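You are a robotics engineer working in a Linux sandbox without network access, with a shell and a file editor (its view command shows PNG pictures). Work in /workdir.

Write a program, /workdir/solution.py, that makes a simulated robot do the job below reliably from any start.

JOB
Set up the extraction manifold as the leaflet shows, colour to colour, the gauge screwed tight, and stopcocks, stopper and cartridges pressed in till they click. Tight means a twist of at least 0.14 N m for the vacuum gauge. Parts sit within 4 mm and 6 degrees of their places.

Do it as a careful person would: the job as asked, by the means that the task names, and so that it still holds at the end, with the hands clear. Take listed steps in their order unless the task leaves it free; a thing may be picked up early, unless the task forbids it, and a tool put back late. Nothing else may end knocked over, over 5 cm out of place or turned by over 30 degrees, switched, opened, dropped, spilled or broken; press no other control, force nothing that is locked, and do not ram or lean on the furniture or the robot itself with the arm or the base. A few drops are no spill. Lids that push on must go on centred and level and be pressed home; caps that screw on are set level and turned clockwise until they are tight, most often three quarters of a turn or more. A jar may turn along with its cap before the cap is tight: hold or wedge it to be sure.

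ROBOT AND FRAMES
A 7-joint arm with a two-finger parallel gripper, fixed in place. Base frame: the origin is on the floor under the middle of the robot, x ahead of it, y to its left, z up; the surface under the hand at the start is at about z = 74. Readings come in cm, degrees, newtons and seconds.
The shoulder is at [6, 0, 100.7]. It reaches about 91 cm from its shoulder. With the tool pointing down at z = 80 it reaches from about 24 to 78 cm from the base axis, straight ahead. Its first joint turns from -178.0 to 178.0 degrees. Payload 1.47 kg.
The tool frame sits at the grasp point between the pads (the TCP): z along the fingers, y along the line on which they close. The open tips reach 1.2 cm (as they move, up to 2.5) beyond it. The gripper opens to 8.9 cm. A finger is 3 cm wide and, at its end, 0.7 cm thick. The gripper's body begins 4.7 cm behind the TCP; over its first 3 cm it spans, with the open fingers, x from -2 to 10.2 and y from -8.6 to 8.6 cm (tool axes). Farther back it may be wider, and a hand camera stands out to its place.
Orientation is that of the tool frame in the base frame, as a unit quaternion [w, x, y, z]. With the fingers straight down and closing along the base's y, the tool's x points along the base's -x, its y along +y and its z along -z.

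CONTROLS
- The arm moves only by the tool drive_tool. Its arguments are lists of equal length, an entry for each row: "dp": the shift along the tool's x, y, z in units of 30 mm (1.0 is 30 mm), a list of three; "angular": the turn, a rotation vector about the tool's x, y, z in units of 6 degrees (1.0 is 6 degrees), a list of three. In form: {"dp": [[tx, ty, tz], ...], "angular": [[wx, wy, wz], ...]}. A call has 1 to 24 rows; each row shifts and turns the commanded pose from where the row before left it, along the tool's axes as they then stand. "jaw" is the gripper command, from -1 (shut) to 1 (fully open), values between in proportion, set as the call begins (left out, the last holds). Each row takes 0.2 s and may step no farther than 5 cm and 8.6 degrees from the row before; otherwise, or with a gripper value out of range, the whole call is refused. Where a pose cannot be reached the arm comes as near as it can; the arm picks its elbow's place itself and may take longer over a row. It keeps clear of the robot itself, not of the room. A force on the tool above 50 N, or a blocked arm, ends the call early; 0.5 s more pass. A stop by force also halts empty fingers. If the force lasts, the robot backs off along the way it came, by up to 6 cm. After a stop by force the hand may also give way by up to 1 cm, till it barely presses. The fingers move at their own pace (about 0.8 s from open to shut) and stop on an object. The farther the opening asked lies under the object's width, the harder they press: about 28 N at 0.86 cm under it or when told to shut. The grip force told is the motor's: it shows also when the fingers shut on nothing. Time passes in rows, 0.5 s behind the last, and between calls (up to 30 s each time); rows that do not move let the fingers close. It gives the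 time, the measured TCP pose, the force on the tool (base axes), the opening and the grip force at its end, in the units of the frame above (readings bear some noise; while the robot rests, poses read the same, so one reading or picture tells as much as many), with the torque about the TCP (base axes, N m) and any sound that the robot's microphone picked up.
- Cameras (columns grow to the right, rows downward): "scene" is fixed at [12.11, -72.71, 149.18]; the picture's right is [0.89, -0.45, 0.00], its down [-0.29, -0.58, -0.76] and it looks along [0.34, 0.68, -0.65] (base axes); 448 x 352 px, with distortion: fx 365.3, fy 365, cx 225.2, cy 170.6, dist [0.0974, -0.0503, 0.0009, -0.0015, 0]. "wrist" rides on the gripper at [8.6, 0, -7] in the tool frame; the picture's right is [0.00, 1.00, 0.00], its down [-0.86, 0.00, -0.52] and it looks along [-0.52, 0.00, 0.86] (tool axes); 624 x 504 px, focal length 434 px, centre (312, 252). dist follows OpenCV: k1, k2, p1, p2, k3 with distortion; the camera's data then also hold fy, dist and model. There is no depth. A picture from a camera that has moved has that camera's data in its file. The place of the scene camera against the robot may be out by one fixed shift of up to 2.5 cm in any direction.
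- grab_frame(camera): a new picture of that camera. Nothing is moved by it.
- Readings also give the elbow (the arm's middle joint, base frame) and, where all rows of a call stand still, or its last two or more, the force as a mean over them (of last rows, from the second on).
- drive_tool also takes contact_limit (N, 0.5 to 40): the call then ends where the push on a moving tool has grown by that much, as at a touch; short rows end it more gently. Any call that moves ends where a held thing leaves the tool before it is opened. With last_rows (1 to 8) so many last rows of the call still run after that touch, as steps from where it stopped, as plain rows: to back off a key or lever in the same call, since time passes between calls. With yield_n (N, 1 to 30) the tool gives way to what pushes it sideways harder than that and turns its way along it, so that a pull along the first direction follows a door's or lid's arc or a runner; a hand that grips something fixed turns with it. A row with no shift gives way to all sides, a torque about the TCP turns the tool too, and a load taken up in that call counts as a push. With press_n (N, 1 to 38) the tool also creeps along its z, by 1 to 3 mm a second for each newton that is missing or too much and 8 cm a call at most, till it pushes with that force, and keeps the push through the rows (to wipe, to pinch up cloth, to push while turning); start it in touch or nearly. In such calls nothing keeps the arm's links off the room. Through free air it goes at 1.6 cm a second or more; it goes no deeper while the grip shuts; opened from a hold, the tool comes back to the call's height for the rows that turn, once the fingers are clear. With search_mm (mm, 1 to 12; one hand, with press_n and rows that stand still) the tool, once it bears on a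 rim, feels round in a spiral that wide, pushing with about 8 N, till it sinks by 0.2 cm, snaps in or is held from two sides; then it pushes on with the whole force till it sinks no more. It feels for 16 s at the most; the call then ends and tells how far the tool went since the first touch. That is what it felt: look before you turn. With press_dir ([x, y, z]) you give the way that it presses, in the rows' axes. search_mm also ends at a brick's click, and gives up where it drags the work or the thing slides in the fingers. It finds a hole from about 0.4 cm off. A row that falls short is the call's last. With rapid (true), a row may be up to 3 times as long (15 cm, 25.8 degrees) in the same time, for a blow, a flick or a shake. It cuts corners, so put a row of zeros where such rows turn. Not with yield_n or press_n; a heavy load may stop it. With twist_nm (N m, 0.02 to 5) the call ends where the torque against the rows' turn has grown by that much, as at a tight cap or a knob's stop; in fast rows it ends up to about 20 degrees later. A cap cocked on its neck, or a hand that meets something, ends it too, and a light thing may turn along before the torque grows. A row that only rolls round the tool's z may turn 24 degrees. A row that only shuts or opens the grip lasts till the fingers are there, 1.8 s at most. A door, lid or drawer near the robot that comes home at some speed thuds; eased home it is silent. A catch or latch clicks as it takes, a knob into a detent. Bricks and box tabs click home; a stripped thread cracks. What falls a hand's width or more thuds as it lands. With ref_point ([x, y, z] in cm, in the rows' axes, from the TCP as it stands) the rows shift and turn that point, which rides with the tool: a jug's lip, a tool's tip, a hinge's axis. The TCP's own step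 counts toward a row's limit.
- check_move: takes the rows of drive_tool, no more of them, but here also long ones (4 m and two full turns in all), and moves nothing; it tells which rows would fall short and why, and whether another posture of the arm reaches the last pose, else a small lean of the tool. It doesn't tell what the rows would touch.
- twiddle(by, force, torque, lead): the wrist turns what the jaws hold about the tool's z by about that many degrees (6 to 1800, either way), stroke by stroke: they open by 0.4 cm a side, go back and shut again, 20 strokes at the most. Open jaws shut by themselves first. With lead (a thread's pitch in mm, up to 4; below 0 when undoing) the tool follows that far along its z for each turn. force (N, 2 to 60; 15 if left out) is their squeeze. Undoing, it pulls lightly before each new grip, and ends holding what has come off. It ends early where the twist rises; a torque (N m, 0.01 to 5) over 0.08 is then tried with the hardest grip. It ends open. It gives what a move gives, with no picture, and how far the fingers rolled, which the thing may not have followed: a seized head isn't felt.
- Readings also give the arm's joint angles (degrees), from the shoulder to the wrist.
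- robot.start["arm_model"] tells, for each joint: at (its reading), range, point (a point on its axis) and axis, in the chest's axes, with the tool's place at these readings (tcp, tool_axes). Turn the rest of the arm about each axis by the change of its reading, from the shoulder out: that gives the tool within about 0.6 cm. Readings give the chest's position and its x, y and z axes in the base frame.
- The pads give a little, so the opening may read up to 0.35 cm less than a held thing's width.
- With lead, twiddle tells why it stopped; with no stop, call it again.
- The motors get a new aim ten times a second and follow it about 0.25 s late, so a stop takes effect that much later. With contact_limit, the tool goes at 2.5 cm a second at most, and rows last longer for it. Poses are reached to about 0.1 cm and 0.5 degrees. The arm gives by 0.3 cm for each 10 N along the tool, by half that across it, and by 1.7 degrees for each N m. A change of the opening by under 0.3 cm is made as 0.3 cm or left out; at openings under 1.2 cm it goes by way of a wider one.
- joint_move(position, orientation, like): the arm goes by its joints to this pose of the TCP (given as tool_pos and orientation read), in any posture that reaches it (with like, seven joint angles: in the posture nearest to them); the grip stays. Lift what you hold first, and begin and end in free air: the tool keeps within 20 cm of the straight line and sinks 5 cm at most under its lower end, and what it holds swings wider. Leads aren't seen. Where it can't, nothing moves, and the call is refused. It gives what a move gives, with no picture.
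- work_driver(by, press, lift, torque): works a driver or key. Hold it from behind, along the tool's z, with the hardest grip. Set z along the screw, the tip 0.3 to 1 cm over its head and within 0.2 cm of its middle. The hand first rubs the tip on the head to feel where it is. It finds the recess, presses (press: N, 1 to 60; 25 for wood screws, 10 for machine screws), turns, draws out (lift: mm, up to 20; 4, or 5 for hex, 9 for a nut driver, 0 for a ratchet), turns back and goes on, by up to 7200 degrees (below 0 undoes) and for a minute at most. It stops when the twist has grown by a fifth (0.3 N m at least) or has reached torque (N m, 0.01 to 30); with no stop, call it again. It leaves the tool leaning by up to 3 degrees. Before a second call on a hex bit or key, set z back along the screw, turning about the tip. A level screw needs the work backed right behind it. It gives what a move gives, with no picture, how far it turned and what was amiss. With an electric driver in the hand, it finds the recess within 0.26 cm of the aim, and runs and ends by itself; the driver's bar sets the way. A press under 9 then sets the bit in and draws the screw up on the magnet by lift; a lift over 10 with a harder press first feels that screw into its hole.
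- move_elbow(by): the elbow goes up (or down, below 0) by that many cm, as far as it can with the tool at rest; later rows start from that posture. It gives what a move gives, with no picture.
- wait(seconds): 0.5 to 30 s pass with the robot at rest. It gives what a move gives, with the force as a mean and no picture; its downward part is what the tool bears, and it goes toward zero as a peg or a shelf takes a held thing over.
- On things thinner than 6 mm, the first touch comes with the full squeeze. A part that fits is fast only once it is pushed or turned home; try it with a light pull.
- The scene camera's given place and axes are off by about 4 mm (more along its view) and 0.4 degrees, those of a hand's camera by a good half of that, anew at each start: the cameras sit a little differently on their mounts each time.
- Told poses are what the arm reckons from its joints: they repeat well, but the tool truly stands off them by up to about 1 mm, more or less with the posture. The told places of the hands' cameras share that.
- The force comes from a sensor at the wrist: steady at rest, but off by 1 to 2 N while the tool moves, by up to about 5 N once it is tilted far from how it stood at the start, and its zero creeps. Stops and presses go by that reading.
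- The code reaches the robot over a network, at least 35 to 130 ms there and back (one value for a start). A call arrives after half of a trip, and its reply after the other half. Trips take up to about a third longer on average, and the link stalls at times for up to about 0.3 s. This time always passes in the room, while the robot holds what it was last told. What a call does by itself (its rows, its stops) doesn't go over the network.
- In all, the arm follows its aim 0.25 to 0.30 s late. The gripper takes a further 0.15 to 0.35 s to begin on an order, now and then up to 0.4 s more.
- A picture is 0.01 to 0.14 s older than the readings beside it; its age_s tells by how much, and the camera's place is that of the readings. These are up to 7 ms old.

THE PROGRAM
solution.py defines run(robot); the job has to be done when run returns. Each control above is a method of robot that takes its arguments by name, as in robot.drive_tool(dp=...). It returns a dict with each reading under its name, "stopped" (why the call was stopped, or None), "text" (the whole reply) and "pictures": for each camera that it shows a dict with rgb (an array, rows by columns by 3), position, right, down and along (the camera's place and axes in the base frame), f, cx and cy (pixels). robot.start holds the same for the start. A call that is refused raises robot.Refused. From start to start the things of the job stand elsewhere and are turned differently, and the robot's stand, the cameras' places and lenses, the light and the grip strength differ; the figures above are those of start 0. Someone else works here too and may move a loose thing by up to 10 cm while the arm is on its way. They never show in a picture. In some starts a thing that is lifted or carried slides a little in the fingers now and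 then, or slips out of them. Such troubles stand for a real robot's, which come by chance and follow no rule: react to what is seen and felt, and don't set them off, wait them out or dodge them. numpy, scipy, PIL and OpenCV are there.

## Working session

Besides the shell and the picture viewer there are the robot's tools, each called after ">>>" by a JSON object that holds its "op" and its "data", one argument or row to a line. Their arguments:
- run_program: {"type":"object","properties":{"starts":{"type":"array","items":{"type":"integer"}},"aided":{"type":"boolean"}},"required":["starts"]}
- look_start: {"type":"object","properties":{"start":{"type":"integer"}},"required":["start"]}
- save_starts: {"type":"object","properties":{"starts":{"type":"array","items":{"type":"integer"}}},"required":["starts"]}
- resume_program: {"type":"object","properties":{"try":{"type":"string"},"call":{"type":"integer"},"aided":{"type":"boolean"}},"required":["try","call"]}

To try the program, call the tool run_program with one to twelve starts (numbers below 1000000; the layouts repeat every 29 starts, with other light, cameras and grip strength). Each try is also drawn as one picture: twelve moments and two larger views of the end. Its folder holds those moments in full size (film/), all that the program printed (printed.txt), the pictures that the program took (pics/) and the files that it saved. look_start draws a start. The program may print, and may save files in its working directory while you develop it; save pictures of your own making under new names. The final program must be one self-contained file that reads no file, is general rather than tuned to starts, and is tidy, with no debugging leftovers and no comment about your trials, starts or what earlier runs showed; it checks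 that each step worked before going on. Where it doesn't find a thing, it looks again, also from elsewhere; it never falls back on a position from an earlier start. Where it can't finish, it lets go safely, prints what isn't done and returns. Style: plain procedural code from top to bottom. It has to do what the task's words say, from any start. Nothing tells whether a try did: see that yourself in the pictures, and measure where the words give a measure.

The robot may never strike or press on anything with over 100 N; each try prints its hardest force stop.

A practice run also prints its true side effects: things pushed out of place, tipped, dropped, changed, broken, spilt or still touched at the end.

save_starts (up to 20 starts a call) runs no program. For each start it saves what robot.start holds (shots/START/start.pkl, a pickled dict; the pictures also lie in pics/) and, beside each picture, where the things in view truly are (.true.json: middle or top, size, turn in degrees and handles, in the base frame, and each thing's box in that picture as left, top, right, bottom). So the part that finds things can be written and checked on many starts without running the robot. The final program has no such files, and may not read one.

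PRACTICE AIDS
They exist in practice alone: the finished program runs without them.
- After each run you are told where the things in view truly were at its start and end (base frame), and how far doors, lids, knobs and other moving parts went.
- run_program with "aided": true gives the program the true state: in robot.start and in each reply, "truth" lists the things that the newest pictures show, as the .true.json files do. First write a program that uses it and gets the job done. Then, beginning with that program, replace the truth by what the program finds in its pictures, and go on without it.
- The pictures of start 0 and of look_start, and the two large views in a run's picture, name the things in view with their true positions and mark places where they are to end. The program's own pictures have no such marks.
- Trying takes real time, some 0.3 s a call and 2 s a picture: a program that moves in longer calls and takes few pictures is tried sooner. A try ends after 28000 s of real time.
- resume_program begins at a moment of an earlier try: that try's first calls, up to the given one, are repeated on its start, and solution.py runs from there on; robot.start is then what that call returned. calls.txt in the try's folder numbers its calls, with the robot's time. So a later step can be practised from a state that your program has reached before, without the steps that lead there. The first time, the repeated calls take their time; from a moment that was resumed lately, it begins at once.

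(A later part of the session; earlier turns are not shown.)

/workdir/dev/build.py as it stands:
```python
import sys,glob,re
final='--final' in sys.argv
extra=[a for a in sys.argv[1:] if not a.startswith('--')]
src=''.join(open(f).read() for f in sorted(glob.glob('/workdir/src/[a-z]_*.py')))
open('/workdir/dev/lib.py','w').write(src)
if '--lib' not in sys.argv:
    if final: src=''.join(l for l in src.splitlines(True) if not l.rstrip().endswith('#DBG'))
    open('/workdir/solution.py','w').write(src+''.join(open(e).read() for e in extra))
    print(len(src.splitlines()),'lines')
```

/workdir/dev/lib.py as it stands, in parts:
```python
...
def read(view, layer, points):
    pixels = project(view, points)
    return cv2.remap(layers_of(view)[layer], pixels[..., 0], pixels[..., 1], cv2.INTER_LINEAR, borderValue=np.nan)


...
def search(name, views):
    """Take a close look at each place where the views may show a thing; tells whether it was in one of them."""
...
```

```bash
cd /workdir; cat src/e_looking.py; cat dev/stress.py; cat /tmp/body.py
```

```text
# ---------------------------------------------------------------- looking

SURVEYED = ["lid", "rack", "tank", "leaflet", "cartridge stand", "tube stand", "stopcock stand",
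            *[f"{colour} {kind}" for kind in ("cartridge", "stopcock") for colour in HUES],
            "gauge", "gauge stand", "stopper"]


def look():
    order("wait", seconds=0.5)
    picture = STATE["robot"].grab_frame(camera="wrist")["pictures"]["wrist"]
    STATE["calls"] += 1  #DBG
    pickle.dump(dict(picture={k: v for k, v in picture.items() if k != "rgb"}, things=THINGS, on=ON, done=DONE, reading={k: v for k, v in STATE["reading"].items() if k not in ("pictures", "truth", "text")}, state={k: v for k, v in STATE.items() if k not in ("robot", "reading", "log", "found")}), open(f"v{STATE['calls']:04d}.pkl", "wb"))  #DBG
    return make_view(picture)


def viewpoint(point, distance, orientation, above):
    """The tool pose that shows a point this many degrees above the middle of the picture."""
    camera = orientation @ STATE["mount"]
    sight = camera[:3, :3] @ [0, -np.sin(np.radians(above)), np.cos(np.radians(above))]
    return shift(point - distance * sight - camera[:3, 3]) @ orientation


def look_at(name, point, distance, tilts=(0, 15, -15, 30), turns=(0, 45, -45, 90, -90), easy=False):
    """A view of a point of this thing from above, as near to the first choices as there is room for.

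    For an easy one, poses come first in which the arm has much room and is not folded up.
    """
    boxes, blinds = surroundings(), surroundings(name, *riders_of(name), *bases_of(name))
    if STATE["held"] in ("rack", "lid"):
        poses = [viewpoint(point, distance + more, turn(Z, spin) @ frame(tool_pose()[:3, :3]), 24)
                 for more in (0, 5, 10, 15) for spin in (0, 30, -30, 60, -60, 90, -90, 135, -135, 180)]
    else:
        distance, above = (distance + 6, 14) if STATE["held"] else (distance, 6)
        choices = [*itertools.product((0, 4, 8, 14), tilts, turns),
                   *itertools.product((0, 8, 14), (0, -15, 15, -30), (0, 45, -45, 90, -90, 135, -135))]
        poses = [viewpoint(point, distance + more, hand(bearing(point)[0] + spin, 25 + tilt), above)
                 for more, tilt, spin in choices]
    for margin, room, fold in [(1.0, OPEN + 1, 155)] * easy + [(1.0, 1.5, 180), (-9.0, 1.5, 180)]:
        for pose in poses:
            sight = np.linspace(point + 2 * Z, (pose @ STATE["mount"])[:3, 3], 30)
            if (distances(blinds, sight).min() > margin and room_at(boxes, pose) > room
                    and (STATE["held"] or clearance(boxes, pose, WIDE) > room) and posture(pose)[3] < np.radians(fold)):
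                travel(pose)
                if not STATE["held"]:
                    set_jaws(WIDE)
                return look()
    raise LookupError(f"there is no place from which to see the {name}")


def overview(angle, outer):
    """A view from high up over the table's outer or inner half at this bearing."""
    orientation = hand(angle, 45 if outer else 20)
    eye = ARM["points"][0] * (1, 1, 0) + way(angle) * (55 if outer else 50) + Z * (TABLE + 41)
    travel(shift(eye - apply(orientation, STATE["mount"][:3, 3])) @ orientation)
    if not STATE["held"]:
        set_jaws(WIDE)
    return look()


def survey(offset):
    """Views of the whole table; the tank, which stands in its middle, tells how far it goes each way."""
    views = [overview(angle + offset, outer) for outer, angle in
             ((0, 46), (0, 23), (0, 0), (1, 0), (1, 23), (1, 46))]
    tanks = [THINGS["tank"]] if "tank" in THINGS else find(views, "tank")
    facing = heading(tanks[0][:3, 1]) if tanks else 23.0
    left = [angle + offset for angle in (69, 92) if angle + offset < min(facing + 72, 97)]
    right = [angle + offset for angle in (-23, -46, -69) if angle + offset > facing - 66]
    stations = ([(1, angle) for angle in left] + [(0, angle) for angle in left[::-1] + right]
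                + [(1, angle) for angle in right[::-1] if angle > facing - 52])
    return views + [overview(angle, outer) for outer, angle in stations]


def sightings(views, name, anywhere=False, least=0.55):
    """Where the views may show a thing. One that is part of a stack is found by the stack's plainest member."""
    if name == "leaflet":
        return find_leaflet(views) if "tank" in THINGS else []
    if name not in THINGS:
        return find(views, name)
    root = root_of(name)
    mark = "gauge" if root == "tank" and "gauge" in DONE else root
    old, poses = THINGS[mark], []
    heights = [TABLE if mark == root else old[2, 3] - PARTS["gauge"][2]]
    if mark == root and kind_of(mark) in PARTS and (anywhere or old[2, 3] > TABLE + 2):
        heights = floors()
    for floor in heights:
        for pose in find(views, mark, None if anywhere else middle(mark), floor, least):
            if mark in ("gauge", "gauge stand") and not lying(pose):
                pose = level(pose[:3, 3], heading(old[:3, 0]))
            elif mark in HOLES and pose[:3, 0] @ old[:3, 0] < 0:
                pose = pose @ turn(Z, 180)
            if mark == root or not lying(pose):
                poses.append(pose @ inverse(old) @ THINGS[name])
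    return poses


def on_end(views, name, near, reach):
    """Where the views may show a dropped part that has stayed upright in a free place, the nearest first."""
    (layer, _, largest, *_), _, own = templates(name)[0]
    down, boxes, found, dark = -own[0, 3], surroundings(name), [], name == "stopper"    # holes and shade look like it
    for view, floor in itertools.product(views, [TABLE] if dark else floors()):
        for point in blobs(view, layer, 0.6, largest, floor + PARTS[kind_of(name)][2] - down):
            ground = np.nan_to_num(read(view, "plain", (point + circle(0, 0, 2.2, 16))[None]))
            if (floor == max(floors(point)) and np.linalg.norm((point - near)[:2]) < reach
                    and distances(boxes, np.array([[*point[:2], floor + 1]]))[0] > 0.8 and ground.mean() >= 0.8 * dark
                    and in_sight(boxes, camera_of(view)[:3, 3], [point]).all()
                    and all(np.linalg.norm(point - other) > 1.5 for other in found)):
                found.append(point)
    return [level(point + Z * down, 0) for point in sorted(found, key=lambda point: np.linalg.norm(point - near))[:3]]


def notice(views, known):
    """Measure what is close to a lying part. Someone may have moved others: note those now plainly elsewhere."""
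    around, loose = apply(THINGS[known], load_points(known)), lying(THINGS[known])
    for name in SURVEYED:
        if name in THINGS and name not in (known, "leaflet", "tank", STATE["held"], *ON):
            moved = [pose for pose in sightings(views, name, least=0.8)[:1] if apart(pose, THINGS[name]) > 1.5]
            close = loose and distances(stack([(THINGS[name], BOXES[kind_of(name)][0])]), around).min() < 2.5
            if (moved or close) and not measure(views, name, least=0.6) and moved and measure(views, name, moved, 0.65):
                print(f"The {name} has been moved.")


def rides(name):
    """Whether a thing is found by what it stands on. The closed lid is not, since it hides the tank."""
    return name in ON and not (name == "lid" and name in DONE)


def inspect(name):
    """Take a close look at a thing and measure it; tells whether it was there."""
    kind = kind_of(name)
    if kind in ("tank", "brass"):
        point, distance = ((3, 0, 11), 29) if kind == "tank" else (GAUGE_PORT, 20)
        views = [look_at(name, apply(THINGS[name], point), distance)]
    elif kind in PARTS and kind != "gauge" and name in ON:
        views = [look_at(name, THINGS[name][:3, 3] - 2 * Z, 20, (30, -25, 15, 40))]
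    else:
        views = [look_at(name, middle(name), 22 if kind in PARTS else 28, easy=True)]
    guesses = [] if rides(name) else sightings(views, name)
    found = measure(views, name, guesses + [THINGS[name]])
    if not found and is_stray(name):
        found = measure(views, name, on_end(views, name, middle(name), 6), 0.38)
    notice(views, name)
    return found


def search(name, views):
    """Take a close look at each place where the views may show a thing; tells whether it was in one of them."""
    root = root_of(name)
    last = THINGS[root]
    upright = on_end(views, name, last[:3, 3], 30) if is_stray(name) else []
    for pose in sightings(views, name, anywhere=True) + upright:
        move_to(root, pose @ inverse(THINGS[name]) @ THINGS[root])
        with contextlib.suppress(LookupError):
            if inspect(name):
                return True
    move_to(root, last)
    return False


def round_tank(name):
    """Views of the table at the tank's foot, which the closed lid hides from above."""
    places, views = [(-6, -6.4), (6, -6.4), (14, -2.5), (14, 2.5), (6, 6.4), (-6, 6.4), (-13.5, 0)], []
    for x, y in places * ("lid" in DONE):
        with contextlib.suppress(LookupError):
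            views.append(look_at(name, apply(THINGS["tank"], (x, y, 0.5)), 28))
    return views


def locate(name):
    """Make a thing's pose exact. Where it has gone, look farther and farther afield."""
    if name == "tank" and "lid" in DONE:
        name = "lid"
    if inspect(name):
        return
    if rides(name):
        locate(ON[name])
        if inspect(name) or name in ("brass", *DONE):
            return
        mark_fallen(name, False)
    note(f"searching {name}")  #DBG
    if not (search(name, [look_at(name, middle(name), 34, easy=True)])
            or kind_of(name) in CLICKING and (search_stand(name) or search(name, round_tank(name)))
            or search(name, survey(11)) or search(name, survey(-5))):
        raise RuntimeError(f"the {name} is not to be found")


def calibrate():
    """Work out how the camera truly sits on the hand, from several views of one row of holes."""
    name = "stopcock stand"
    for _ in range(3):
        STATE["correction"] = np.eye(4)
        locate(name)
        views = [look_at(name, middle(name), 22, (tilt, tilt / 2, 0), (spin, 0.7 * spin, 0.4 * spin))
                 for spin, tilt in ((0, -25), (70, -15), (110, 15), (0, 25), (-70, -15), (-110, 15))]
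        pose, share = fit(views, name, level(THINGS[name][:3, 3] * (1, 1, 0) + Z * TABLE, heading(THINGS[name][:3, 0])),
                          np.eye(3), (1, 1, 0.1, 0.3, 0.3, 3), (16, 12, 8, 5, 3, 2, 2), calibrate=True)
        note(f"calibrate {share:.2f} {pose[:3, 3].round(2)} {STATE['correction'][:3, 3].round(2)}")  #DBG
        if share > 0.75:
            STATE["calibrated"] = True
            return move_to(name, pose)
    raise RuntimeError("the camera could not be calibrated")


def look_across(stand, height, tilts):
    """A slanting view that shows the things in a stand side by side."""
    locate(stand)
    point = THINGS[stand][:3, 3] + height * Z
    across = wrap(2 * (heading(THINGS[stand][:3, 1]) - bearing(point)[0])) / 2
    return look_at(stand, point, 26, tilts, (across, across / 2, 0))


def colour_at(view, colour, point, radius):
    """How much of this colour the view shows on the near side of an upright part, round this point of its axis."""
    near = heading(camera_of(view)[:3, 3] - point)
    points = [point + radius * way(near + aside) + Z * up for aside in (-25, 0, 25) for up in (-0.3, 0.3)]
    return np.nan_to_num(read(view, colour, np.array([points]))).mean()


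def search_stand(name):
    """Look for a part in the holes of its stand; tells whether it is there."""
    for stand in [base for base in sockets_for(name) if base in HOLES]:
        view = look_across(stand, 4, (30, 40, -25, 20))
        measure([view], stand)
        guesses = [THINGS[stand] @ seat for seat in seats(name, stand) if heading(seat[:3, 0]) == 0]
        guesses = [pose for pose in guesses if name == "stopper"
                   or colour_at(view, colour_of(name), pose[:3, 3] - 1.5 * Z, PARTS[kind_of(name)][0]) > 0.4]
        ON[name] = stand
        if not guesses or not measure([view], name, guesses, 0.6):
            del ON[name]
    return name in ON


def map_table():
    """Note where the table ends and the places on it that may be used, going by the things that were found."""
    THINGS.pop("table's end", None)
    points = np.vstack([apply(THINGS[name], corners(BOXES[kind_of(name)][0])) for name in THINGS])
    THINGS["table's end"] = THINGS["tank"] @ shift(X * (apply(inverse(THINGS["tank"]), points)[:, 0].max() + 12))
    hull = cv2.convexHull(np.float32(points[:, :2]))
    grid = spots(np.arange(-30, 80, 3.0), np.arange(-70, 80, 3.0), TABLE)
    STATE["spots"] = np.array([spot for spot in grid if 34 < bearing(spot)[1] < 66
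                               and cv2.pointPolygonTest(hull, spot[:2].tolist(), True) > 4])


def take_stock():
    """Find everything on the table and in the stands."""
    for offset in (0, 11, -5):
        views = survey(offset)
        for name in [name for name in SURVEYED if name not in THINGS]:
            for pose in sightings(views, name)[:1]:
                THINGS[name] = pose
                if name == "tank":
                    THINGS["brass"], ON["brass"] = pose, "tank"
        if "tank" in THINGS and "stopcock stand" in THINGS:
            map_table()
            if not STATE["calibrated"]:
                calibrate()
            for name in [name for name in SURVEYED if name not in THINGS and kind_of(name) in CLICKING]:
                search_stand(name)
        missing = [name for name in SURVEYED if name not in (*THINGS, "leaflet", "gauge stand", "cartridge stand")]
        if not missing:
            break
    else:
        raise RuntimeError("not found: " + ", ".join(missing))
    if "gauge stand" in THINGS or not lying(THINGS["gauge"]):    # where it is not seen, the gauge may stand in it
        place = THINGS.get("gauge stand", THINGS["gauge"])
        THINGS["gauge stand"] = level((*place[:2, 3], TABLE), heading(THINGS["stopcock stand"][:3, 0]))


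def read_tubes():
    """Tell from the coloured bands which tube stands in which hole."""
    stand, places = "tube stand", HOLES["tube stand"][0]
    for tilts in ((30, 40, 20), (-25, -15), (20, 10)):
        view = look_across(stand, 8, tilts)
        shown = {colour: [colour_at(view, colour, apply(THINGS[stand], (x, 0, 8.4)), 0.8) for x in places]
                 for colour in HUES}
        colours = max(itertools.permutations(HUES), key=lambda row: sum(shown[row[i]][i] for i in range(5)))
        note(f"tubes {colours} {[round(float(shown[c][i]), 2) for i, c in enumerate(colours)]}")  #DBG
        if all(shown[colour][i] > 0.5 for i, colour in enumerate(colours)):
            for colour, x in zip(colours, places):
                THINGS[f"{colour} tube"], ON[f"{colour} tube"] = THINGS[stand] @ shift((x, 0, 10.5)), stand
            return
    raise RuntimeError("the tubes' colours could not be read")


# ---- DEV ONLY: lets go of held parts at random moments, to exercise the recovery
STRESS = dict(p={"stopcock": 0.035, "cartridge": 0.035, "stopper": 0.06}, fails=[])
real_run, real_install = run, install


class Clumsy:
    def __init__(self, robot):
        self.robot, self.start, self.Refused = robot, robot.start, robot.Refused
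        self.rng = np.random.default_rng(int(robot.start["pictures"]["wrist"]["rgb"].sum()) % 100003)

    def __getattr__(self, name):
        return getattr(self.robot, name)

    def due(self, weight=1.0):
        name = STATE["held"]
        return name and self.rng.random() < weight * STRESS["p"].get(kind_of(name), 0)

    def drop(self):
        note(f"FORCED DROP {STATE['held']}")
        self.robot.drive_tool(dp=STILL, angular=STILL, jaw=float(2 * min(STATE["width"] + 0.7, WIDE) / WIDE - 1))
        reply = self.robot.drive_tool(dp=STILL, angular=STILL, jaw=-1)
        STATE["calls"] += 2
        return reply

    def joint_move(self, **a):
        if self.due(1.5):
            j = joint_angles() + self.rng.uniform(0.15, 1) * (np.radians(a["like"]) - joint_angles())
            pose = forward(j)[0]
            self.robot.joint_move(position=pose[:3, 3].tolist(), orientation=quaternion(pose), like=np.degrees(j).tolist())
            return self.drop()
        return self.robot.joint_move(**a)

    def drive_tool(self, **a):
        if "press_n" not in a and "jaw" not in a and a.get("contact_limit") != 3 and self.due():
            n = self.rng.integers((len(a["dp"]) + 1) // 2, len(a["dp"]) + 1)
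            self.robot.drive_tool(**dict(a, dp=a["dp"][:n], angular=a["angular"][:n]))
            return self.drop()
        return self.robot.drive_tool(**a)


def install(name):
    if kind_of(name) == "cartridge" and home_of(name) not in DONE:
        return
    try:
        real_install(name)
    except RuntimeError as trouble:
        if kind_of(name) not in CLICKING:
            raise
        print("GAVE UP", name, trouble)
        note(f"GAVE UP {name} {trouble}")
        if STATE["held"]:
            put_back(STATE["held"])


def run(robot):
    import builtins
    global print
    print = lambda *a: builtins.print(*a) if any(k in str(a[0]) for k in ("GAVE", "Stopped", "Not done", "set up", "While")) else None
    real_run(Clumsy(robot))
    builtins.print("drops:", sum("FORCED" in l for l in STATE["log"]))
def to_wall(name, x, side, spin):
    global ways_clear, best_spot, glide
    STATE["tried"] = []
    real_ways, real_spot, real_glide = ways_clear, best_spot, glide
    tank = THINGS["tank"]
    def spot(name, grip, width, rest, next_hold):
        here = apply(rest, corners(BOXES[kind_of(name)][0]).mean(0)) * (1, 1, 0)
        boxes, best = surroundings(name), (np.inf, None)
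        for dx, y, s in itertools.product((0, 3, -3), (11.5, 13, 15), (spin, spin + 180)):
            pose = level(apply(tank, (x + dx, side * y, 0)) * (1, 1, 0), heading(tank[:3, 0]) + s - heading(site(rest)[:3, 0])) @ shift(-here) @ rest
            if distances(boxes, apply(pose, load_points(name))).min() > 1.5:
                best = min(best, (y + effort(boxes, pose @ inverse(grip), width + LOOSE, 5 * Z), pose), key=lambda one: one[0])
        return best
    try:
        locate(name)
        best_spot = spot
        carry(name, *plan(name, aside=True))
        best_spot = real_spot
        gap = np.abs(apply(inverse(tank), apply(THINGS[name], load_points(name)))[:, 1]).min() - 4.75
        ways_clear = lambda boxes, name: [(3 * (1.7 - more), heading(tank[:3, 0]) - 90 * side, gap + more) for more in (1.6, 1.3, 1.0, 0.7, 0.3)]
        glide = lambda goal, step=1.5, **o: real_glide(goal, 0.08 if o.get("contact_limit") == 3 and abs(goal[2, 3] - tool_pose()[2, 3]) < 0.5 else step, **o)
        print("pushed", name, nudge(name))
    finally:
        ways_clear, best_spot, glide = real_ways, real_spot, real_glide
    locate(name)
    print(name, "at", apply(inverse(tank), middle(name)).round(1))


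def body():
    DONE.add("lid")
    locate("tank")
    for name, x, side, spin in (("stopper", 0, -1, 0), ("red stopcock", -4, -1, 0), ("yellow stopcock", 3, -1, 90), ("red cartridge", 2, -1, 0)):
        note(f"=== {name}")
        try:
            to_wall(name, x, side, spin)
        except Exception as trouble:
            print(name, "setup", repr(trouble))
        try:
            install(name)
        except TROUBLES as trouble:
            print(name, trouble)
    stand_clear()
    print(DONE)
```

```bash
cd /workdir; cat src/b_things.py
```

```text
# ---------------------------------------------------------------- the things
# Things that stand have their origin on the table, x toward the gauge's end and y to the back.
# Small parts have it in the middle of their top, with z up and x toward a stopcock's handle.

HUES = {"red": 4, "yellow": 42, "green": 135, "blue": 226, "purple": 274}
PLACES = {"red": -8.5, "yellow": -5.5, "green": -2.5, "blue": 2.5, "purple": 5.5, "black": 8.5}
GAUGE_PORT = np.array([17.23, 0.0, 7.85])
HOLES = {"tube stand": (3.4 * np.arange(-2, 3), 4.0, 0.9),          # places along x, height, radius
         "cartridge stand": (3.6 * np.arange(-2, 3), 3.5, 0.875),
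         "stopcock stand": (3.2 * np.arange(-2.5, 3), 1.6, 0.28),
         "gauge stand": (np.zeros(1), 1.9, 0.55)}
PARTS = {"stopcock": (0.6, 3.0, 3.8), "stopper": (0.6, 1.9, 2.7),    # radius, body's length, whole length
         "cartridge": (0.78, 6.4, 7.4), "tube": (0.8, 9.0, 10.0), "gauge": (2.05, 2.65, 4.8)}
CLICKING = ("stopper", "stopcock", "cartridge")
LYING = {"stopcock": (0.6, 0), "stopper": (0.6, 0), "cartridge": (1.05, 2.7),    # the top's height, the axis' dip
         "tube": (0.8, 0), "gauge": (2.05, 0)}
SEATS = {  # (part, base): how high the part's origin sits over the base's, and how deep the part goes in
    ("brass", "tank"): (0, 0), ("gauge", "brass"): (11.6, 1.05), ("gauge", "gauge stand"): (5.6, 1.1),
    ("rack", "tank"): (0.8, 12.0), ("lid", "tank"): (10.0, 2.8),
    ("tube", "rack"): (10.5, 5.7), ("tube", "tube stand"): (10.5, 3.5),
    ("stopper", "lid"): (6.9, 0.8), ("stopper", "stopcock stand"): (3.48, 0.8),
    ("cartridge", "stopcock"): (6.6, 0.8), ("cartridge", "cartridge stand"): (7.9, 3.0),
    ("stopcock", "lid"): (8.0, 0.8), ("stopcock", "stopcock stand"): (4.58, 0.8)}
BOXES = {  # x from, x to, y from, y to, z from, z to
    "tank": [(-11.7, 11.7, -4.75, 4.75, 0, 0.8),
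             (-11.7, 11.7, -4.75, -4.15, 0, 12.8), (-11.7, 11.7, 4.15, 4.75, 0, 12.8),
             (-11.7, -11.1, -4.75, 4.75, 0, 12.8), (11.1, 11.7, -4.75, 4.75, 0, 12.8)],
    "brass": [(16.25, 18.2, -0.98, 0.98, 4.4, 7.85), (11.7, 17, -0.7, 0.7, 5.1, 6.5), (16.8, 17.7, 0, 4.1, 5.2, 6.2)],
    "table's end": [(0, 50, -30, 99, 0, 24)],
    "rack": [(-10.8, 10.8, -3.8, 3.8, 0, 6.2), (-0.6, 0.6, -2, 2, 6.2, 11.3)],
    "lid": [(-12.25, 12.25, -5.25, 5.25, 0, 4), (-9.2, 9.2, -0.65, 0.65, 4, 5),
            (-0.6, 0.6, -2.2, 2.2, 4, 6.6)],
    "leaflet": [(-21, 21, 2.4 * i, 19.3, 0, 6.7 * (i + 1)) for i in range(4)],
    "tube stand": [(-9.3, 9.3, -2.5, 2.5, 0, 4)],
    "cartridge stand": [(-9.9, 9.9, -2.7, 2.7, 0, 3.5)],
    "stopcock stand": [(-10.9, 10.9, -2.9, 2.9, 0, 1.6)],
    "gauge stand": [(-2.85, 2.85, -2.85, 2.85, 0, 1.9)],
    "stopcock": [(-0.6, 0.6, -0.6, 0.6, -3.8, 0), (-0.8, 1.2, -0.35, 0.35, -2.5, -0.9)],
    "stopper": [(-0.6, 0.6, -0.6, 0.6, -2.7, 0)],
    "cartridge": [(-0.8, 0.8, -0.8, 0.8, -7.4, 0), (-1.05, 1.05, -1.05, 1.05, -0.25, 0)],
    "tube": [(-0.8, 0.8, -0.8, 0.8, -10, 0)],
    "gauge": [(-2.05, 2.05, -2.05, 2.05, -2.65, 0), (-0.7, 0.7, -0.7, 0.7, -4.8, -2.65)]}
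MOVED = 13.0    # how far from its last place a loose thing is looked for
LIGHT = np.ones(3) / 3
ACROSS = np.array([[0, 0, -1.0], [1, 0, 0], [0, -1, 0]])    # a lying part's axes, its tip along x


def kind_of(name):
    first, _, rest = name.partition(" ")
    return rest if first in HUES else name


def colour_of(name):
    first = name.split()[0]
    return first if first in HUES else "black"


def tint(colour):
    """Weights on red, green and blue that answer to this colour and not to grey."""
    if colour == "black":
        return -LIGHT
    rgb = cv2.cvtColor(np.float32([[[HUES[colour], 1, 1]]]), cv2.COLOR_HSV2RGB)[0, 0]
    return unit(rgb - rgb.mean())


def spots(xs, ys, zs):
    return np.array(list(itertools.product(np.atleast_1d(xs), np.atleast_1d(ys), np.atleast_1d(zs))), float)


def corners(box):
    return spots(box[:2], box[2:4], box[4:])


def circle(x, z, radius, count=8):
    return np.array([way(angle) * radius + (x, 0, z) for angle in np.arange(count) * 360 / count])


def lying(pose):
    return abs(pose[2, 2]) < 0.7


def site(pose):
    """The level frame at a thing's origin; where it lies, x points to its tip."""
    return level(pose[:3, 3], heading(-pose[:3, 2] if lying(pose) else pose[:3, 0]))


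def floors(point=None, overhang=0.0):
    """The heights of the table and of the flat tops on which a part may lie; or of those under this point."""
    tops = [(THINGS[name], BOXES[name][0]) for name in ("lid", "rack", *HOLES) if name in THINGS]
    return [TABLE] + [pose[2, 3] + box[5] for pose, box in tops
                      if point is None or (np.abs(apply(inverse(pose), point)[:2]) - overhang < box[1:4:2]).all()]


def laid(kind):
    """A lying part's pose over its floor, the tip along x."""
    return shift(Z * LYING[kind][0]) @ turn(Y, LYING[kind][1]) @ frame(ACROSS)


def home_of(name):
    """The thing on which a part belongs in the end."""
    return {"gauge": "brass", "rack": "tank", "lid": "tank", "tube": "rack", "stopper": "lid", "stopcock": "lid",
            "cartridge": f"{colour_of(name)} stopcock"}[kind_of(name)]


def sockets_for(name):
    """The things in which a part can sit."""
    return [base for base, pose in THINGS.items() if (kind_of(name), kind_of(base)) in SEATS and not lying(pose)]


def at_rest(name, pose):
    """The nearest pose in which a thing can truly rest: level, and at the height of what bears it."""
    kind, own = kind_of(name), np.eye(4)
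    heights = [floor + PARTS[kind][2] for floor in floors(pose[:3, 3]) if name not in ON] if kind in PARTS else [TABLE]
    heights += [THINGS[base][2, 3] + SEATS[kind, kind_of(base)][0] for base in sockets_for(name)]
    if kind in PARTS and lying(pose):
        own, heights = laid(kind) @ turn(Z, heading((inverse(site(pose) @ laid(kind)) @ pose)[:3, 0])), floors()
    floor = min(heights, key=lambda height: abs(height + own[2, 3] - pose[2, 3]))
    return shift(Z * (floor - pose[2, 3])) @ site(pose) @ own


def seats(name, base):
    """The poses in which a part can sit in this base, in the base's frame."""
    kind = kind_of(name)
    if base in HOLES:
        taken = [(inverse(THINGS[base]) @ THINGS[rider])[0, 3] for rider in riders_of(base) if rider != name]
        places = [x for x in HOLES[base][0] if all(abs(x - other) > 1 for other in taken)]
    elif base in ("rack", "lid"):
        places = [PLACES[colour_of(name)]]
    else:
        places = [GAUGE_PORT[0] * (base == "brass")]
    spins = [0] if base == "tank" else [-90] if (kind, base) == ("stopcock", "lid") else range(0, 360, 15)
    return [level((x, 0, SEATS[kind, kind_of(base)][0]), spin) for x in places for spin in spins]


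def is_home(name):
    """Whether a part, as last seen, sits in its place."""
    base = home_of(name)
    return ON.get(name) == base and apart(THINGS[base] @ seats(name, base)[0], THINGS[name]) < 0.4


def is_stray(name):
    """Whether a thing is one of the small parts that roll about, and sits in no socket."""
    return kind_of(name) in CLICKING and name not in ON


def on_table(name):
    """Whether a small part rests on the table itself."""
    return is_stray(name) and apply(THINGS[name], load_points(name))[:, 2].min() < TABLE + 0.8


def mark_fallen(name, into_seat):
    """Note where a lost thing is to be looked for first: in a seat right under it, or on the floor there."""
    kind, pose = kind_of(name), THINGS[name]
    ON.pop(name, None)
    DONE.discard(name)
    for base in sockets_for(name) * into_seat:
        for seat in seats(name, base):
            if np.linalg.norm((THINGS[base] @ seat - pose)[:2, 3]) < 1.2:
                ON[name], THINGS[name] = base, level((THINGS[base] @ seat)[:3, 3], heading(pose[:3, 0]))
                return
    place = level((*pose[:2, 3], max(floors(pose[:3, 3])) if kind in PARTS else TABLE), heading(site(pose)[:3, 0]))
    THINGS[name] = place @ laid(kind) if kind in PARTS else place


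def middle(name):
    return apply(THINGS[name], corners(BOXES[kind_of(name)][0]).mean(0))


def riders_of(name):
    return [one for rider, base in ON.items() if base == name for one in [rider] + riders_of(rider)]


def bases_of(name):
    return [ON[name]] + bases_of(ON[name]) if name in ON else []


def root_of(name):
    return ([name] + bases_of(name))[-1]


def move_to(name, pose):
    """Note a thing's new pose; what stands on it goes along."""
    for rider in [rider for rider, base in ON.items() if base == name]:
        move_to(rider, pose @ inverse(THINGS[name]) @ THINGS[rider])
    THINGS[name] = pose


def beside(xs, inner, outer, z):
    """Pairs of points on both sides of a strip along x: those on it, and those off it."""
    return spots(xs, [-inner, inner], z), spots(xs, [-outer, outer], z)


def templates(name):
    """The ways a thing may look on the table, as (seed, tests, own pose in the template's frame).

    A seed is (layer, smallest and largest area of a blob in it, where that blob may be, leeway).
    A test is (colour, points on it), (colour, points on it, False) for points off it,
    or ("light", lighter points, darker points, ratio).
    """
    kind, colour = kind_of(name), colour_of(name)
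    if kind == "stopcock":
        return [((colour, 1.5, 6.5, (0, 0, 0.6), 0.4),
                 [(colour, np.r_[spots([-1.25, -0.9], [-0.3, 0, 0.3], 0.7), spots([0, 1.25], [-0.35, 0.35], 0.7)]),
                  (colour, np.r_[spots([-2.1, 2.1], [-0.4, 0.4], 0.6), spots([-1, 0, 1], [-1.1, 1.1], 0.6)], False),
                  ("light", spots([2.0, 2.0, 2.0], 0, 0.6), spots(2.0, [-0.7, 0.7, 0.9], 0.6), 1.25),
                  ("light", spots([1.9, 2.1], 0, 0.6), spots([-2.0, -2.3], 0, 0.6), 1.2),
                  ("plain", np.r_[spots([-2.3, 2.9], [-0.5, 0.5], 0.6), spots([-1.4, 1.9], [-1.1, 1.1], 0.6)])],
                 shift(-1.5 * X) @ laid(kind))]
    if kind == "cartridge":
        return [((colour, 1.5, 6.5, (0, 0, 1.0), 0.4),
                 [(colour, spots([-0.65, 0, 0.65], [-0.4, 0, 0.4], 1.2)),
                  (colour, np.r_[spots([-1.7, 1.7, 3.5], 0, 1.2), spots(0, [-1.4, 1.4], 0.9)], False),
                  ("light", *beside([3.0, 3.8], 0.35, 1.4, 0.9), 1.35),
                  ("light", *beside([-1.7], 0.3, 1.7, 1.1), 1.15),
                  ("light", spots(3.7, [-0.3, 0.3], 0.9), spots(-3.3, [-0.3, 0.3], 0.9), 1.35)],
                 shift(-2.0 * X) @ laid(kind))]
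    if kind == "tube":
        return [((colour, 2.0, 7.0, (0, 0, 0.8), 0.4),
                 [(colour, spots([-0.8, 0, 0.8], [-0.4, 0, 0.4], 1.1)),
                  (colour, np.r_[spots([-1.8, 1.8], [-0.4, 0.4], 1.0), spots([-0.7, 0.7], [-1.3, 1.3], 0.8)], False)],
                 shift(-2.05 * X) @ laid(kind))]
    if kind == "stopper":
        return [(("dark", 1.4, 5.0, (0.1, 0, 0.6), 0.4),
                 [("light", *beside([-0.6, 0, 0.6], 0.3, 1.2, 0.6)[::-1], 1.8),
                  ("light", spots([-1.6, 1.5, 1.5], 0, 0.6) + spots(0, [0, -0.7, 0.7], 0),
                   spots([-0.6, 0.6, 0.6], 0, 0.6), 1.8),
                  ("light", spots(1.45, [-0.65, 0.65], 0.6), spots(1.45, [0, 0], 0.6), 1.4),
                  ("plain", circle(0.2, 0.6, 2.0, 16))],
                 shift(-0.95 * X) @ laid(kind))]
    if kind == "gauge":
        return [(("white", 6.0, 14.0, (0, 0, 4.8), 0.4),
                 [("light", circle(0, 4.8, 1.25, 16), circle(0, 4.8, 2.02, 16), 1.7),
                  ("light", circle(0, 4.8, 1.25, 16), circle(0, 4.8, 2.8, 16), 1.25)],
                 shift((0, 0, 4.8))),
                (("yellow", 1.2, 5.0, (3.5, 0, 2.05), 0.6),
                 [("yellow", np.r_[spots(3.2, [-0.55, 0, 0.55], 2.3), spots([4.0, 4.5], 0, 2.1)]),
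                  ("yellow", np.r_[spots([1.2, 5.7], 0, 2.05), spots(4.6, [-1.1, 1.1], 2.05)], False),
                  ("light", *beside([1.0, 1.6, 2.2], 1.6, 3.2, 2.05)[::-1], 1.3),
                  ("light", spots(0.3, [-0.6, 0, 0.6], 4.0), spots(1.4, [-0.6, 0, 0.6], 4.0), 1.3)],
                 laid(kind))]
    if kind == "tank":
        return [(("yellow", 4.0, 25.0, (16.0, 0.5, 6.0), 1.2),
                 [("yellow", spots([13, 14, 15, 16], 0, 5.8)),
                  ("yellow", spots(17.23, [1.6, 2.4, 3.2], 5.7)),
                  ("yellow", np.r_[spots([14, 15], [-1.1, 1.1], 5.8), spots([16.2, 18.3], 3.2, 5.7)], False),
                  ("yellow", circle(17.23, 7.85, 0.72)),
                  ("light", circle(17.23, 7.85, 0.72), circle(17.23, 7.85, 0.2), 1.3)],
                 np.eye(4))]
    if kind in ("rack", "lid"):
        _, length, _, width, _, z = BOXES[kind][0]
        last, plate = circle(8.5, z, 1.15), circle(8.5, z, 1.7)
        return [(("red", 1.5, 7.0, (-8.5, 0, z), 0.5),
                 [(ring, circle(PLACES[ring], z, 1.12, 12)) for ring in ("purple", "yellow", "red")]
                 + [("light", *beside(np.linspace(-9, 9, 5), width - 1.2, width + 2.5, z), 1.2),
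                    ("light", plate, last, 2.0) if kind == "lid" else ("light", last, plate * 1.0, 0.6)],
                 np.eye(4))]
    places, z, radius = HOLES[kind]
    _, length, _, width, _, _ = BOXES[kind][0]
    holes = spots(places, [0, 0], z)
    sunk = ("light", spots(places, [-radius - 0.6, radius + 0.6], z), holes, 1.5)
    top = spots(np.linspace(0.6 - length, length - 0.6, 7), [0.6 - width, width - 0.6], z)
    around = spots(np.linspace(-length, length, 7), [-width - 0.7, width + 0.7], z)
    ends = spots([-length - 0.8, length + 0.8], [-1.5, 0, 1.5], z)
    block = ("blue", 50.0, 260.0, (0, 0, z - 0.7), 2.0), [("blue", top), ("blue", np.r_[around, ends], False)]
    if kind == "cartridge stand":
        return [(("dark", 1.0, 4.0, (0, 0, z), 0.3),
                 [sunk, ("light", spots([-7.2, 7.2], 1.6, z), spots([-7.2, 7.2], 0, z), 1.5), ("blue", top)],
                 np.eye(4)),
                (block[0], block[1] + [sunk], np.eye(4))]
    if kind == "stopcock stand":
        return [(("dark", 0.08, 0.7, (1.6, 0, z), 0.15),
                 [sunk, ("light", spots([-8, 8], 0.9, z), spots([-8, 8], 0, z), 1.5),
                  ("light", spots(places + 1.0, 0, z), spots(places, 0, z), 1.5), ("blue", top, False)],
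                 np.eye(4))]
    if kind == "gauge stand":
        inside = np.r_[spots([-2.2, 2.2], [-2, 0, 2], z), spots([-2, 0, 2], [-2.2, 2.2], z)]
        outside = np.r_[spots([-4.3, 4.3], [-2, 0, 2], z), spots([-2, 0, 2], [-4.3, 4.3], z)]
        return [(("dark", 0.5, 1.6, (0, 0, z), 0.2),
                 [("light", circle(0, z, 1.0), circle(0, z, 0.3), 1.6), ("light", outside, inside, 1.15),
                  ("blue", inside, False)], np.eye(4))]
    return [(*block, np.eye(4))]


def edges(name):
    """A thing's visible edges, as (form, place, sizes, weights that read higher on the inner side)."""
    kind, paint, here = kind_of(name), tint(colour_of(name)), np.eye(4)
    if kind == "stopcock":
        return [("rod", here, (-3.02, 0, 0.61), paint), ("pin", here, (-3.8, -3.1, 0.2), LIGHT),
                ("ring", here, (0.3,), -paint),
                ("rod", shift((0, 0, -1.95)) @ turn(Y, -90), (0.55, 0.78, 0.34), LIGHT - paint / 2),
                ("rod", shift((1.08, 0, 0)), (-2.52, -0.91, 0.15), LIGHT - paint / 2)]
    if kind == "stopper":
        return [("rod", here, (-1.89, 0, 0.6), paint), ("pin", here, (-2.7, -2.0, 0.19), paint)]
    if kind == "cartridge" and name == STATE["held"]:
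        paint = paint - 0.4 * LIGHT * (colour_of(name) != "yellow")
        return [("arc", here, (0, -1.05, 1), LIGHT), ("arc", here, (0, 1.05, -1), LIGHT),
                ("arc", here, (-1.01, 0.79, 1), paint), ("arc", here, (-2.98, 0.79, -1), paint),
                ("arc", here, (-4.58, 0.785, 1), LIGHT), ("sides", here, (-6.1, -5.1, 0.785), LIGHT),
                ("pin", here, (-7.4, -6.7, 0.2), LIGHT)]
    if kind == "cartridge":
        flange = [("ring", here, (1.05,), LIGHT), ("ring", here, (0.52,), -LIGHT)]
        return [("sleeve", here, (-2.98, -1.01, 0.79), paint), ("sides", here, (-6.1, -3.3, 0.785), LIGHT),
                ("pin", here, (-7.4, -6.7, 0.2), LIGHT)] + flange * (name in ON)
    if kind == "tube":
        return [("sleeve", here, (-3.18, -0.92, 0.82), paint - 0.7 * LIGHT * (colour_of(name) != "yellow"))]
    if kind == "gauge":
        return [("ring", here, (1.89,), LIGHT), ("sleeve", here, (-2.6, -0.66, 2.12), -LIGHT),
                ("rod", here, (-4.8, -3.8, 0.45), tint("yellow")), ("sides", here, (-3.6, -2.8, 0.82), tint("yellow"))]
    if kind == "brass":
        return [("ring", shift(GAUGE_PORT), (0.5,), -LIGHT),
                ("sides", shift(GAUGE_PORT), (-3.1, -0.1, 0.98), tint("yellow")),
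                ("sides", shift((0, 0, 5.8)) @ turn(Y, 90), (12.8, 15.8, 0.57), tint("yellow")),
                ("sides", shift((GAUGE_PORT[0], 0, 5.7)) @ turn(X, -90), (1.3, 3.8, 0.38), tint("yellow"))]
    if kind == "tank":
        return edges("brass") + [("plate", shift((0, 0, 12.77)), (11.69, 4.72), -LIGHT)]
    _, length, _, width, _, z = BOXES[kind][0]
    if kind == "rack":
        return [("ring", shift((PLACES[ring], 0, z)), (radius,), sign * tint(ring))
                for ring in HUES for radius, sign in ((1.39, 1), (0.875, -1))]
    if kind == "lid":
        return ([("ring", shift((x, 0, z)), (1.32,), tint(ring)) for ring, x in PLACES.items()]
                + [("ring", shift((x, 0, 5.0)), (0.21,), -LIGHT) for x in PLACES.values()])
    places, _, radius = HOLES[kind]
    plate = [("plate", shift((0, 0, z)), (length, width), tint("blue"))]
    holes = [("ring", shift((x, 0, z - 0.07)), (radius,), -LIGHT) for x in places]
    return {"tube stand": plate, "cartridge stand": plate + holes}.get(kind, holes)
```

```bash
cd /workdir; ls; ls runs 2>/dev/null | tail -30; cat dev/lg.py; cat dev/t_push.py; cat dev/common.py
```

```text
dev
pics
runs
shots
solution.py
src
src_024
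src_027
src_030
src_033
start0
v
030_start129
030_start130
030_start131
030_start132
030_start133
030_start134
030_start135
030_start136
030_start137
030_start138
030_start139
031_start116
031_start117
031_start118
031_start119
031_start120
031_start121
031_start122
031_start123
032_start128
033_start116
033_start117
033_start118
033_start119
033_start120
033_start121
033_start122
033_start123
034_start128
035_start128
"""compact log: lg.py run start [from-call to-call | step name]"""
import sys,re
run,st=sys.argv[1:3]
L=open(f'/workdir/runs/{int(run):03d}_start{st}/log.txt').read().splitlines()
a=sys.argv[3:]
if len(a)==2 and a[0].isdigit(): L=[l for l in L if int(a[0])<=int(l.split()[0])<=int(a[1])]
elif a:
    out=[];on=False
    for l in L:
        if '===' in l: on=any(x in l for x in a)
        if on: out.append(l)
    L=out
for l in L:
    if 'the force on the tool changed' in l: continue
    l=re.sub(r' t\d+ ',' ',l,count=1); l=l.replace('measure','m').replace('stopcock','sc').replace('cartridge','ct')
    l=re.sub(r'\[ *','[',l); l=re.sub(r' *\]',']',l); l=re.sub(r' +',' ',l); l=re.sub(r'(?<![\d])0\.(?=\d)','.',l); l=re.sub(r'-?0\.(?=[ \]])','0',l)
    print(l[:150])
from common import *
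import lib
for a in sys.argv[1:]:
    run,st,c,n=a.split(':'); n=n.replace('_sc',' stopcock').replace('_ct',' cartridge'); reset(int(st)); D=f'{int(run):03d}_start{st}'
    f=[g for g in sorted(glob.glob(f'/workdir/runs/{D}/v*.pkl')) if int(g[-8:-4])<=int(c)][-1]
    v=load(f); 
    if 'spots' not in STATE: map_table()
    measure([v],n,sightings([v],n)+[THINGS[n]]) if lying(THINGS[n]) else measure([v],n,on_end([v],n,middle(n),6),0.38)
    t=time.time(); mv=plan(n); t1=time.time()
    loc=inverse(THINGS['tank'])
    print(a,'at',apply(loc,middle(n)).round(1),'lying',lying(THINGS[n]),'plan',mv and round(mv[0]['cost'],1),f'{t1-t:.0f}s','nb',neighbours(n),end=' ')
    try:
        c,s,p=best_push(n)
        if s is None: raise RuntimeError('none')
        s=loc@s
        print(STATE['log'][-1].split('cost')[1][:5],'start',s[:3,3].round(1),'x',s[:3,0].round(2),'z',s[:3,2].round(2),'push',(loc[:3,:3]@p).round(1),f'{time.time()-t1:.0f}s')
    except RuntimeError as e: print(e,f'{time.time()-t1:.0f}s')
import sys,pickle,glob,time,os,subprocess
subprocess.run([sys.executable,'/workdir/dev/build.py','--lib'])
sys.path.insert(0,'/workdir/dev')
from lib import *
import lib
NOM=frame(np.array([[0, 1, 0], [-0.8554, 0, -0.518], [-0.518, 0, 0.8554]]).T, (8.6, 0, -7.02))
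def reset(i=0):
    s=pickle.load(open(f'/workdir/shots/{i if i<15 else 0}/start.pkl','rb')); load_arm(s)
    THINGS.clear(); DONE.clear(); ON.clear(); STATE.update(reading=s,mount=NOM,correction=np.eye(4),held=None,grip=np.eye(4),failed=[],tried=[],calibrated=True)
import json,re
_idx={}
def load(f,state=True):
    d=pickle.load(open(f,'rb'))
    if 'pictures' in d: STATE['reading']=d['state']; v=make_view(d['pictures']['wrist'])
    else:
        STATE['reading']=d['reading']
        if 'state' in d:
            D=os.path.dirname(f)
            if D not in _idx: _idx[D]={(tuple(j['position']),j['age_s']):g for g in glob.glob(D+'/pics/*wrist.json') for j in [json.load(open(g))]}
            d['picture']['rgb']=cv2.imread(_idx[D][(tuple(np.round(d['picture']['position'],2).tolist()),d['picture']['age_s'])][:-4]+'png')[:,:,::-1]
            if state:
                STATE.update(d['state'])
                for a,b in ((THINGS,'things'),(ON,'on'),(DONE,'done')): a.clear(); a.update(d[b])
            else: STATE['mount']=d['state']['mount']
        v=make_view(d['picture'])
    v['name']=f[-24:-4]; return v
def marks(run):
    return {' '.join(l.split()[2:]):int(l.split()[0]) for l in open(f'/workdir/runs/{run}/log.txt')}
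def views(run,a=0,b=9999,state=False):
    return [load(f,state) for f in sorted(glob.glob(f'/workdir/runs/{run}/v*.pkl')) if a<int(f[-8:-4])<=b]
def survey_views(run): return views(run,0,marks(run)['survey done'])
def canvas(v,s=1): return cv2.resize(np.clip(v['rgb'],0,255).astype(np.uint8)[:,:,::-1].copy(),None,fx=s,fy=s,interpolation=cv2.INTER_CUBIC)
def draw_boxes(im,v,names,s=1):
    for n in names:
        for b in BOXES[kind_of(n)]:
            p=project(v,apply(THINGS[n],corners(b)))
            if np.abs(p).max()>3000: continue
            p=((p+.5)*s).astype(int)
            for i in range(8):
                for k in (1,2,4):
                    if not i&k: cv2.line(im,tuple(map(int,p[i])),tuple(map(int,p[i|k])),(0,255,255),1)
def draw_fit(v,name,pose=None,s=3,size=None,gamma=0.7):
    pts,n,off,sh,_=trace(v,name,edges(name),THINGS[name] if pose is None else pose,3); px=project(v,pts)
    im=(255*(canvas(v,s)/255.)**gamma).astype(np.uint8)
    for p,nn,o,w in zip(px,n,off,sh):
        q=(p+.5)*s; cv2.circle(im,(int(q[0]),int(q[1])),max(1,int(s*np.ptp(px,axis=0).max()/(size or 400)*1.2)),(0,255,0) if w>.5 and abs(o)<1 else (0,0,255),-1)
    if len(px)==0: return im[:50,:50]
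    lo=np.maximum((px.min(0)-14)*s,0).astype(int); hi=((px.max(0)+14)*s).astype(int)
    im=im[lo[1]:hi[1],lo[0]:hi[0]]
    if size: k=size/max(im.shape[:2]); im=cv2.resize(im,None,fx=k,fy=k,interpolation=cv2.INTER_AREA if k<1 else cv2.INTER_CUBIC)
    return im
def tile(ims,cols,out='/workdir/v/a.png'):
    h=max(i.shape[0] for i in ims); w=max(i.shape[1] for i in ims)
    ims=[cv2.copyMakeBorder(i,0,h-i.shape[0]+2,0,w-i.shape[1]+2,0) for i in ims]
    while len(ims)%cols: ims.append(ims[0]*0)
    cv2.imwrite(out,np.vstack([np.hstack(ims[i:i+cols]) for i in range(0,len(ims),cols)]))
```

```bash
cd /workdir; python - <<'E'
import glob,re
for run in ('030','033','031'):
    for f in sorted(glob.glob(f'runs/{run}_start*/log.txt')):
        L=open(f).read().splitlines()
        for i,l in enumerate(L):
            m=re.search(r'plan (.*) -> (.*) cost ([\d.]+) ease (\S+) berth (\S+) hold ([\d.]+) w([\d.]+) pitch (\S+)',l)
            if m and float(m[6])>8 and m[1] not in('lid','rack'):
                # outcome
                out='ok'
                for k in L[i+1:]:
                    if 'FORCED' in k: out='forced'; break
                    if 'TROUBLE' in k: out=k.split(':',1)[1][:50]; break
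                    if ' plan ' in k or '===' in k: break
                prev=any(('TROUBLE '+m[1]) in k for k in L[:i])
                print(f[5:17],l.split()[0],m[1],'->',m[2],'hold',m[6],'w',m[7],'p',m[8],'e',m[4],'b',m[5],'TR' if prev else '  ',out)
E
```

```text
030_start129 748 blue stopcock -> None hold 10.3 w 4.3 p 0 e 1 b 0.15 TR ok
030_start134 670 blue stopcock -> None hold 11.7 w 3.7 p 0 e 1 b 0.15    ok
030_start135 589 green stopcock -> None hold 8.2 w 4.2 p 0 e 1 b 0.15    ok
030_start138 653 green stopcock -> None hold 9.4 w 3.8 p -10 e 1 b 0.15    ok
033_start116 1234 green cartridge -> None hold 8.4 w 1.6 p 55 e 1 b 0.15 TR ok
033_start116 1299 blue cartridge -> None hold 9.0 w 7.4 p -27 e 1 b 0.15    ok
033_start117 1152 yellow stopcock -> None hold 9.0 w 3.8 p -35 e 0 b 0.15    forced
033_start117 1233 yellow stopcock -> None hold 10.5 w 2.0 p 55 e 1 b 0.15 TR forced
033_start118 435 stopper -> None hold 9.6 w 2.7 p 55 e 1 b 0.15 TR  the stopper was not where it had been
033_start118 460 stopper -> None hold 9.5 w 2.7 p 55 e 1 b 0.15 TR  the fingers did not get a true hold on the stoppe
033_start118 486 stopper -> None hold 11.3 w 2.7 p 55 e 0 b -0.25 TR  the hand met something on its way in
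033_start118 533 stopper -> None hold 11.2 w 2.7 p 55 e 0 b -0.25 TR  the hand met something on its way in
033_start118 550 stopper -> None hold 11.3 w 2.7 p 55 e 0 b -0.25 TR  the hand met something on its way in
033_start118 567 stopper -> None hold 11.2 w 2.7 p 55 e 0 b -0.25 TR  the hand met something on its way in
033_start118 614 stopper -> None hold 11.3 w 2.7 p 55 e 0 b -0.25 TR  the hand met something on its way in
033_start118 631 stopper -> None hold 11.3 w 2.7 p 55 e 0 b -0.25 TR  the hand met something on its way in
033_start118 648 stopper -> None hold 11.2 w 2.7 p 55 e 0 b -0.25 TR  the hand met something on its way in
033_start118 847 yellow stopcock -> None hold 8.5 w 3.8 p -20 e 1 b 0.15 TR ok
033_start118 1291 stopper -> None hold 10.9 w 2.7 p 55 e 0 b -0.25 TR  the hand met something on its way in
033_start118 1336 blue stopcock -> None hold 14.0 w 4.2 p 55 e 0 b -0.25 TR  the hand met something on its way in
033_start118 1351 blue stopcock -> None hold 14.0 w 4.2 p 55 e 0 b -0.25 TR  the hand met something on its way in
033_start118 1366 blue stopcock -> None hold 14.0 w 4.2 p 55 e 0 b -0.25 TR  the hand met something on its way in
033_start118 1411 blue stopcock -> None hold 14.0 w 4.2 p 55 e 0 b -0.25 TR  the hand met something on its way in
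033_start118 1426 blue stopcock -> None hold 14.0 w 4.2 p 55 e 0 b -0.25 TR  the hand met something on its way in
033_start118 1441 blue stopcock -> None hold 14.0 w 4.2 p 55 e 0 b -0.25 TR  the hand met something on its way in
033_start120 459 stopper -> None hold 15.8 w 2.8 p -35 e 1 b 0.15 TR ok
033_start120 850 green stopcock -> None hold 12.8 w 3.8 p -27 e 1 b 0.15 TR forced
033_start120 1024 blue stopcock -> None hold 9.0 w 4.2 p 10 e 1 b 0.15 TR ok
033_start121 1563 blue cartridge -> blue stopcock hold 9.1 w 1.6 p 45 e 1 b 0.15 TR ok
033_start123 678 red stopcock -> None hold 10.2 w 4.2 p -20 e 1 b 0.15 TR ok
033_start123 865 yellow stopcock -> None hold 14.6 w 4.1 p 10 e 1 b 0.15    ok
031_start116 1644 blue cartridge -> None hold 9.0 w 7.4 p -27 e 1 b 0.15    ok
031_start117 668 yellow stopcock -> None hold 9.2 w 3.8 p -27 e 0 b 0.15    forced
031_start117 706 yellow stopcock -> None hold 8.9 w 1.2 p 55 e 0 b -0.25 TR ok
031_start120 1248 yellow cartridge -> yellow stopcock hold 9.4 w 1.6 p -45 e 1 b 0.15 TR  the yellow cartridge is not to be found
031_start122 718 yellow stopcock -> None hold 13.6 w 4.1 p -10 e 1 b 0.15 TR ok
031_start122 859 yellow stopcock -> None hold 11.6 w 4.3 p -10 e 1 b 0.15 TR ok
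031_start123 863 yellow stopcock -> None hold 14.7 w 4.1 p 10 e 1 b 0.15    ok
031_start123 1189 green stopcock -> None hold 10.2 w 2.1 p 55 e 0 b -0.25 TR  the fingers met something beside the green stopco
031_start123 1245 green stopcock -> None hold 15.3 w 2.1 p 55 e 0 b -0.25 TR  the fingers met something beside the green stopco
031_start123 1269 green stopcock -> None hold 20.2 w 2.1 p 55 e 0 b -0.25 TR  the fingers met something beside the green stopco
031_start123 1325 green stopcock -> None hold 25.3 w 2.1 p 55 e 0 b -0.25 TR  the fingers met something beside the green stopco
031_start123 1343 green stopcock -> None hold 30.2 w 2.1 p 55 e 0 b -0.25 TR  the fingers met something beside the green stopco
031_start123 1361 green stopcock -> None hold 35.3 w 2.1 p 55 e 0 b -0.25 TR  the fingers met something beside the green stopco
```

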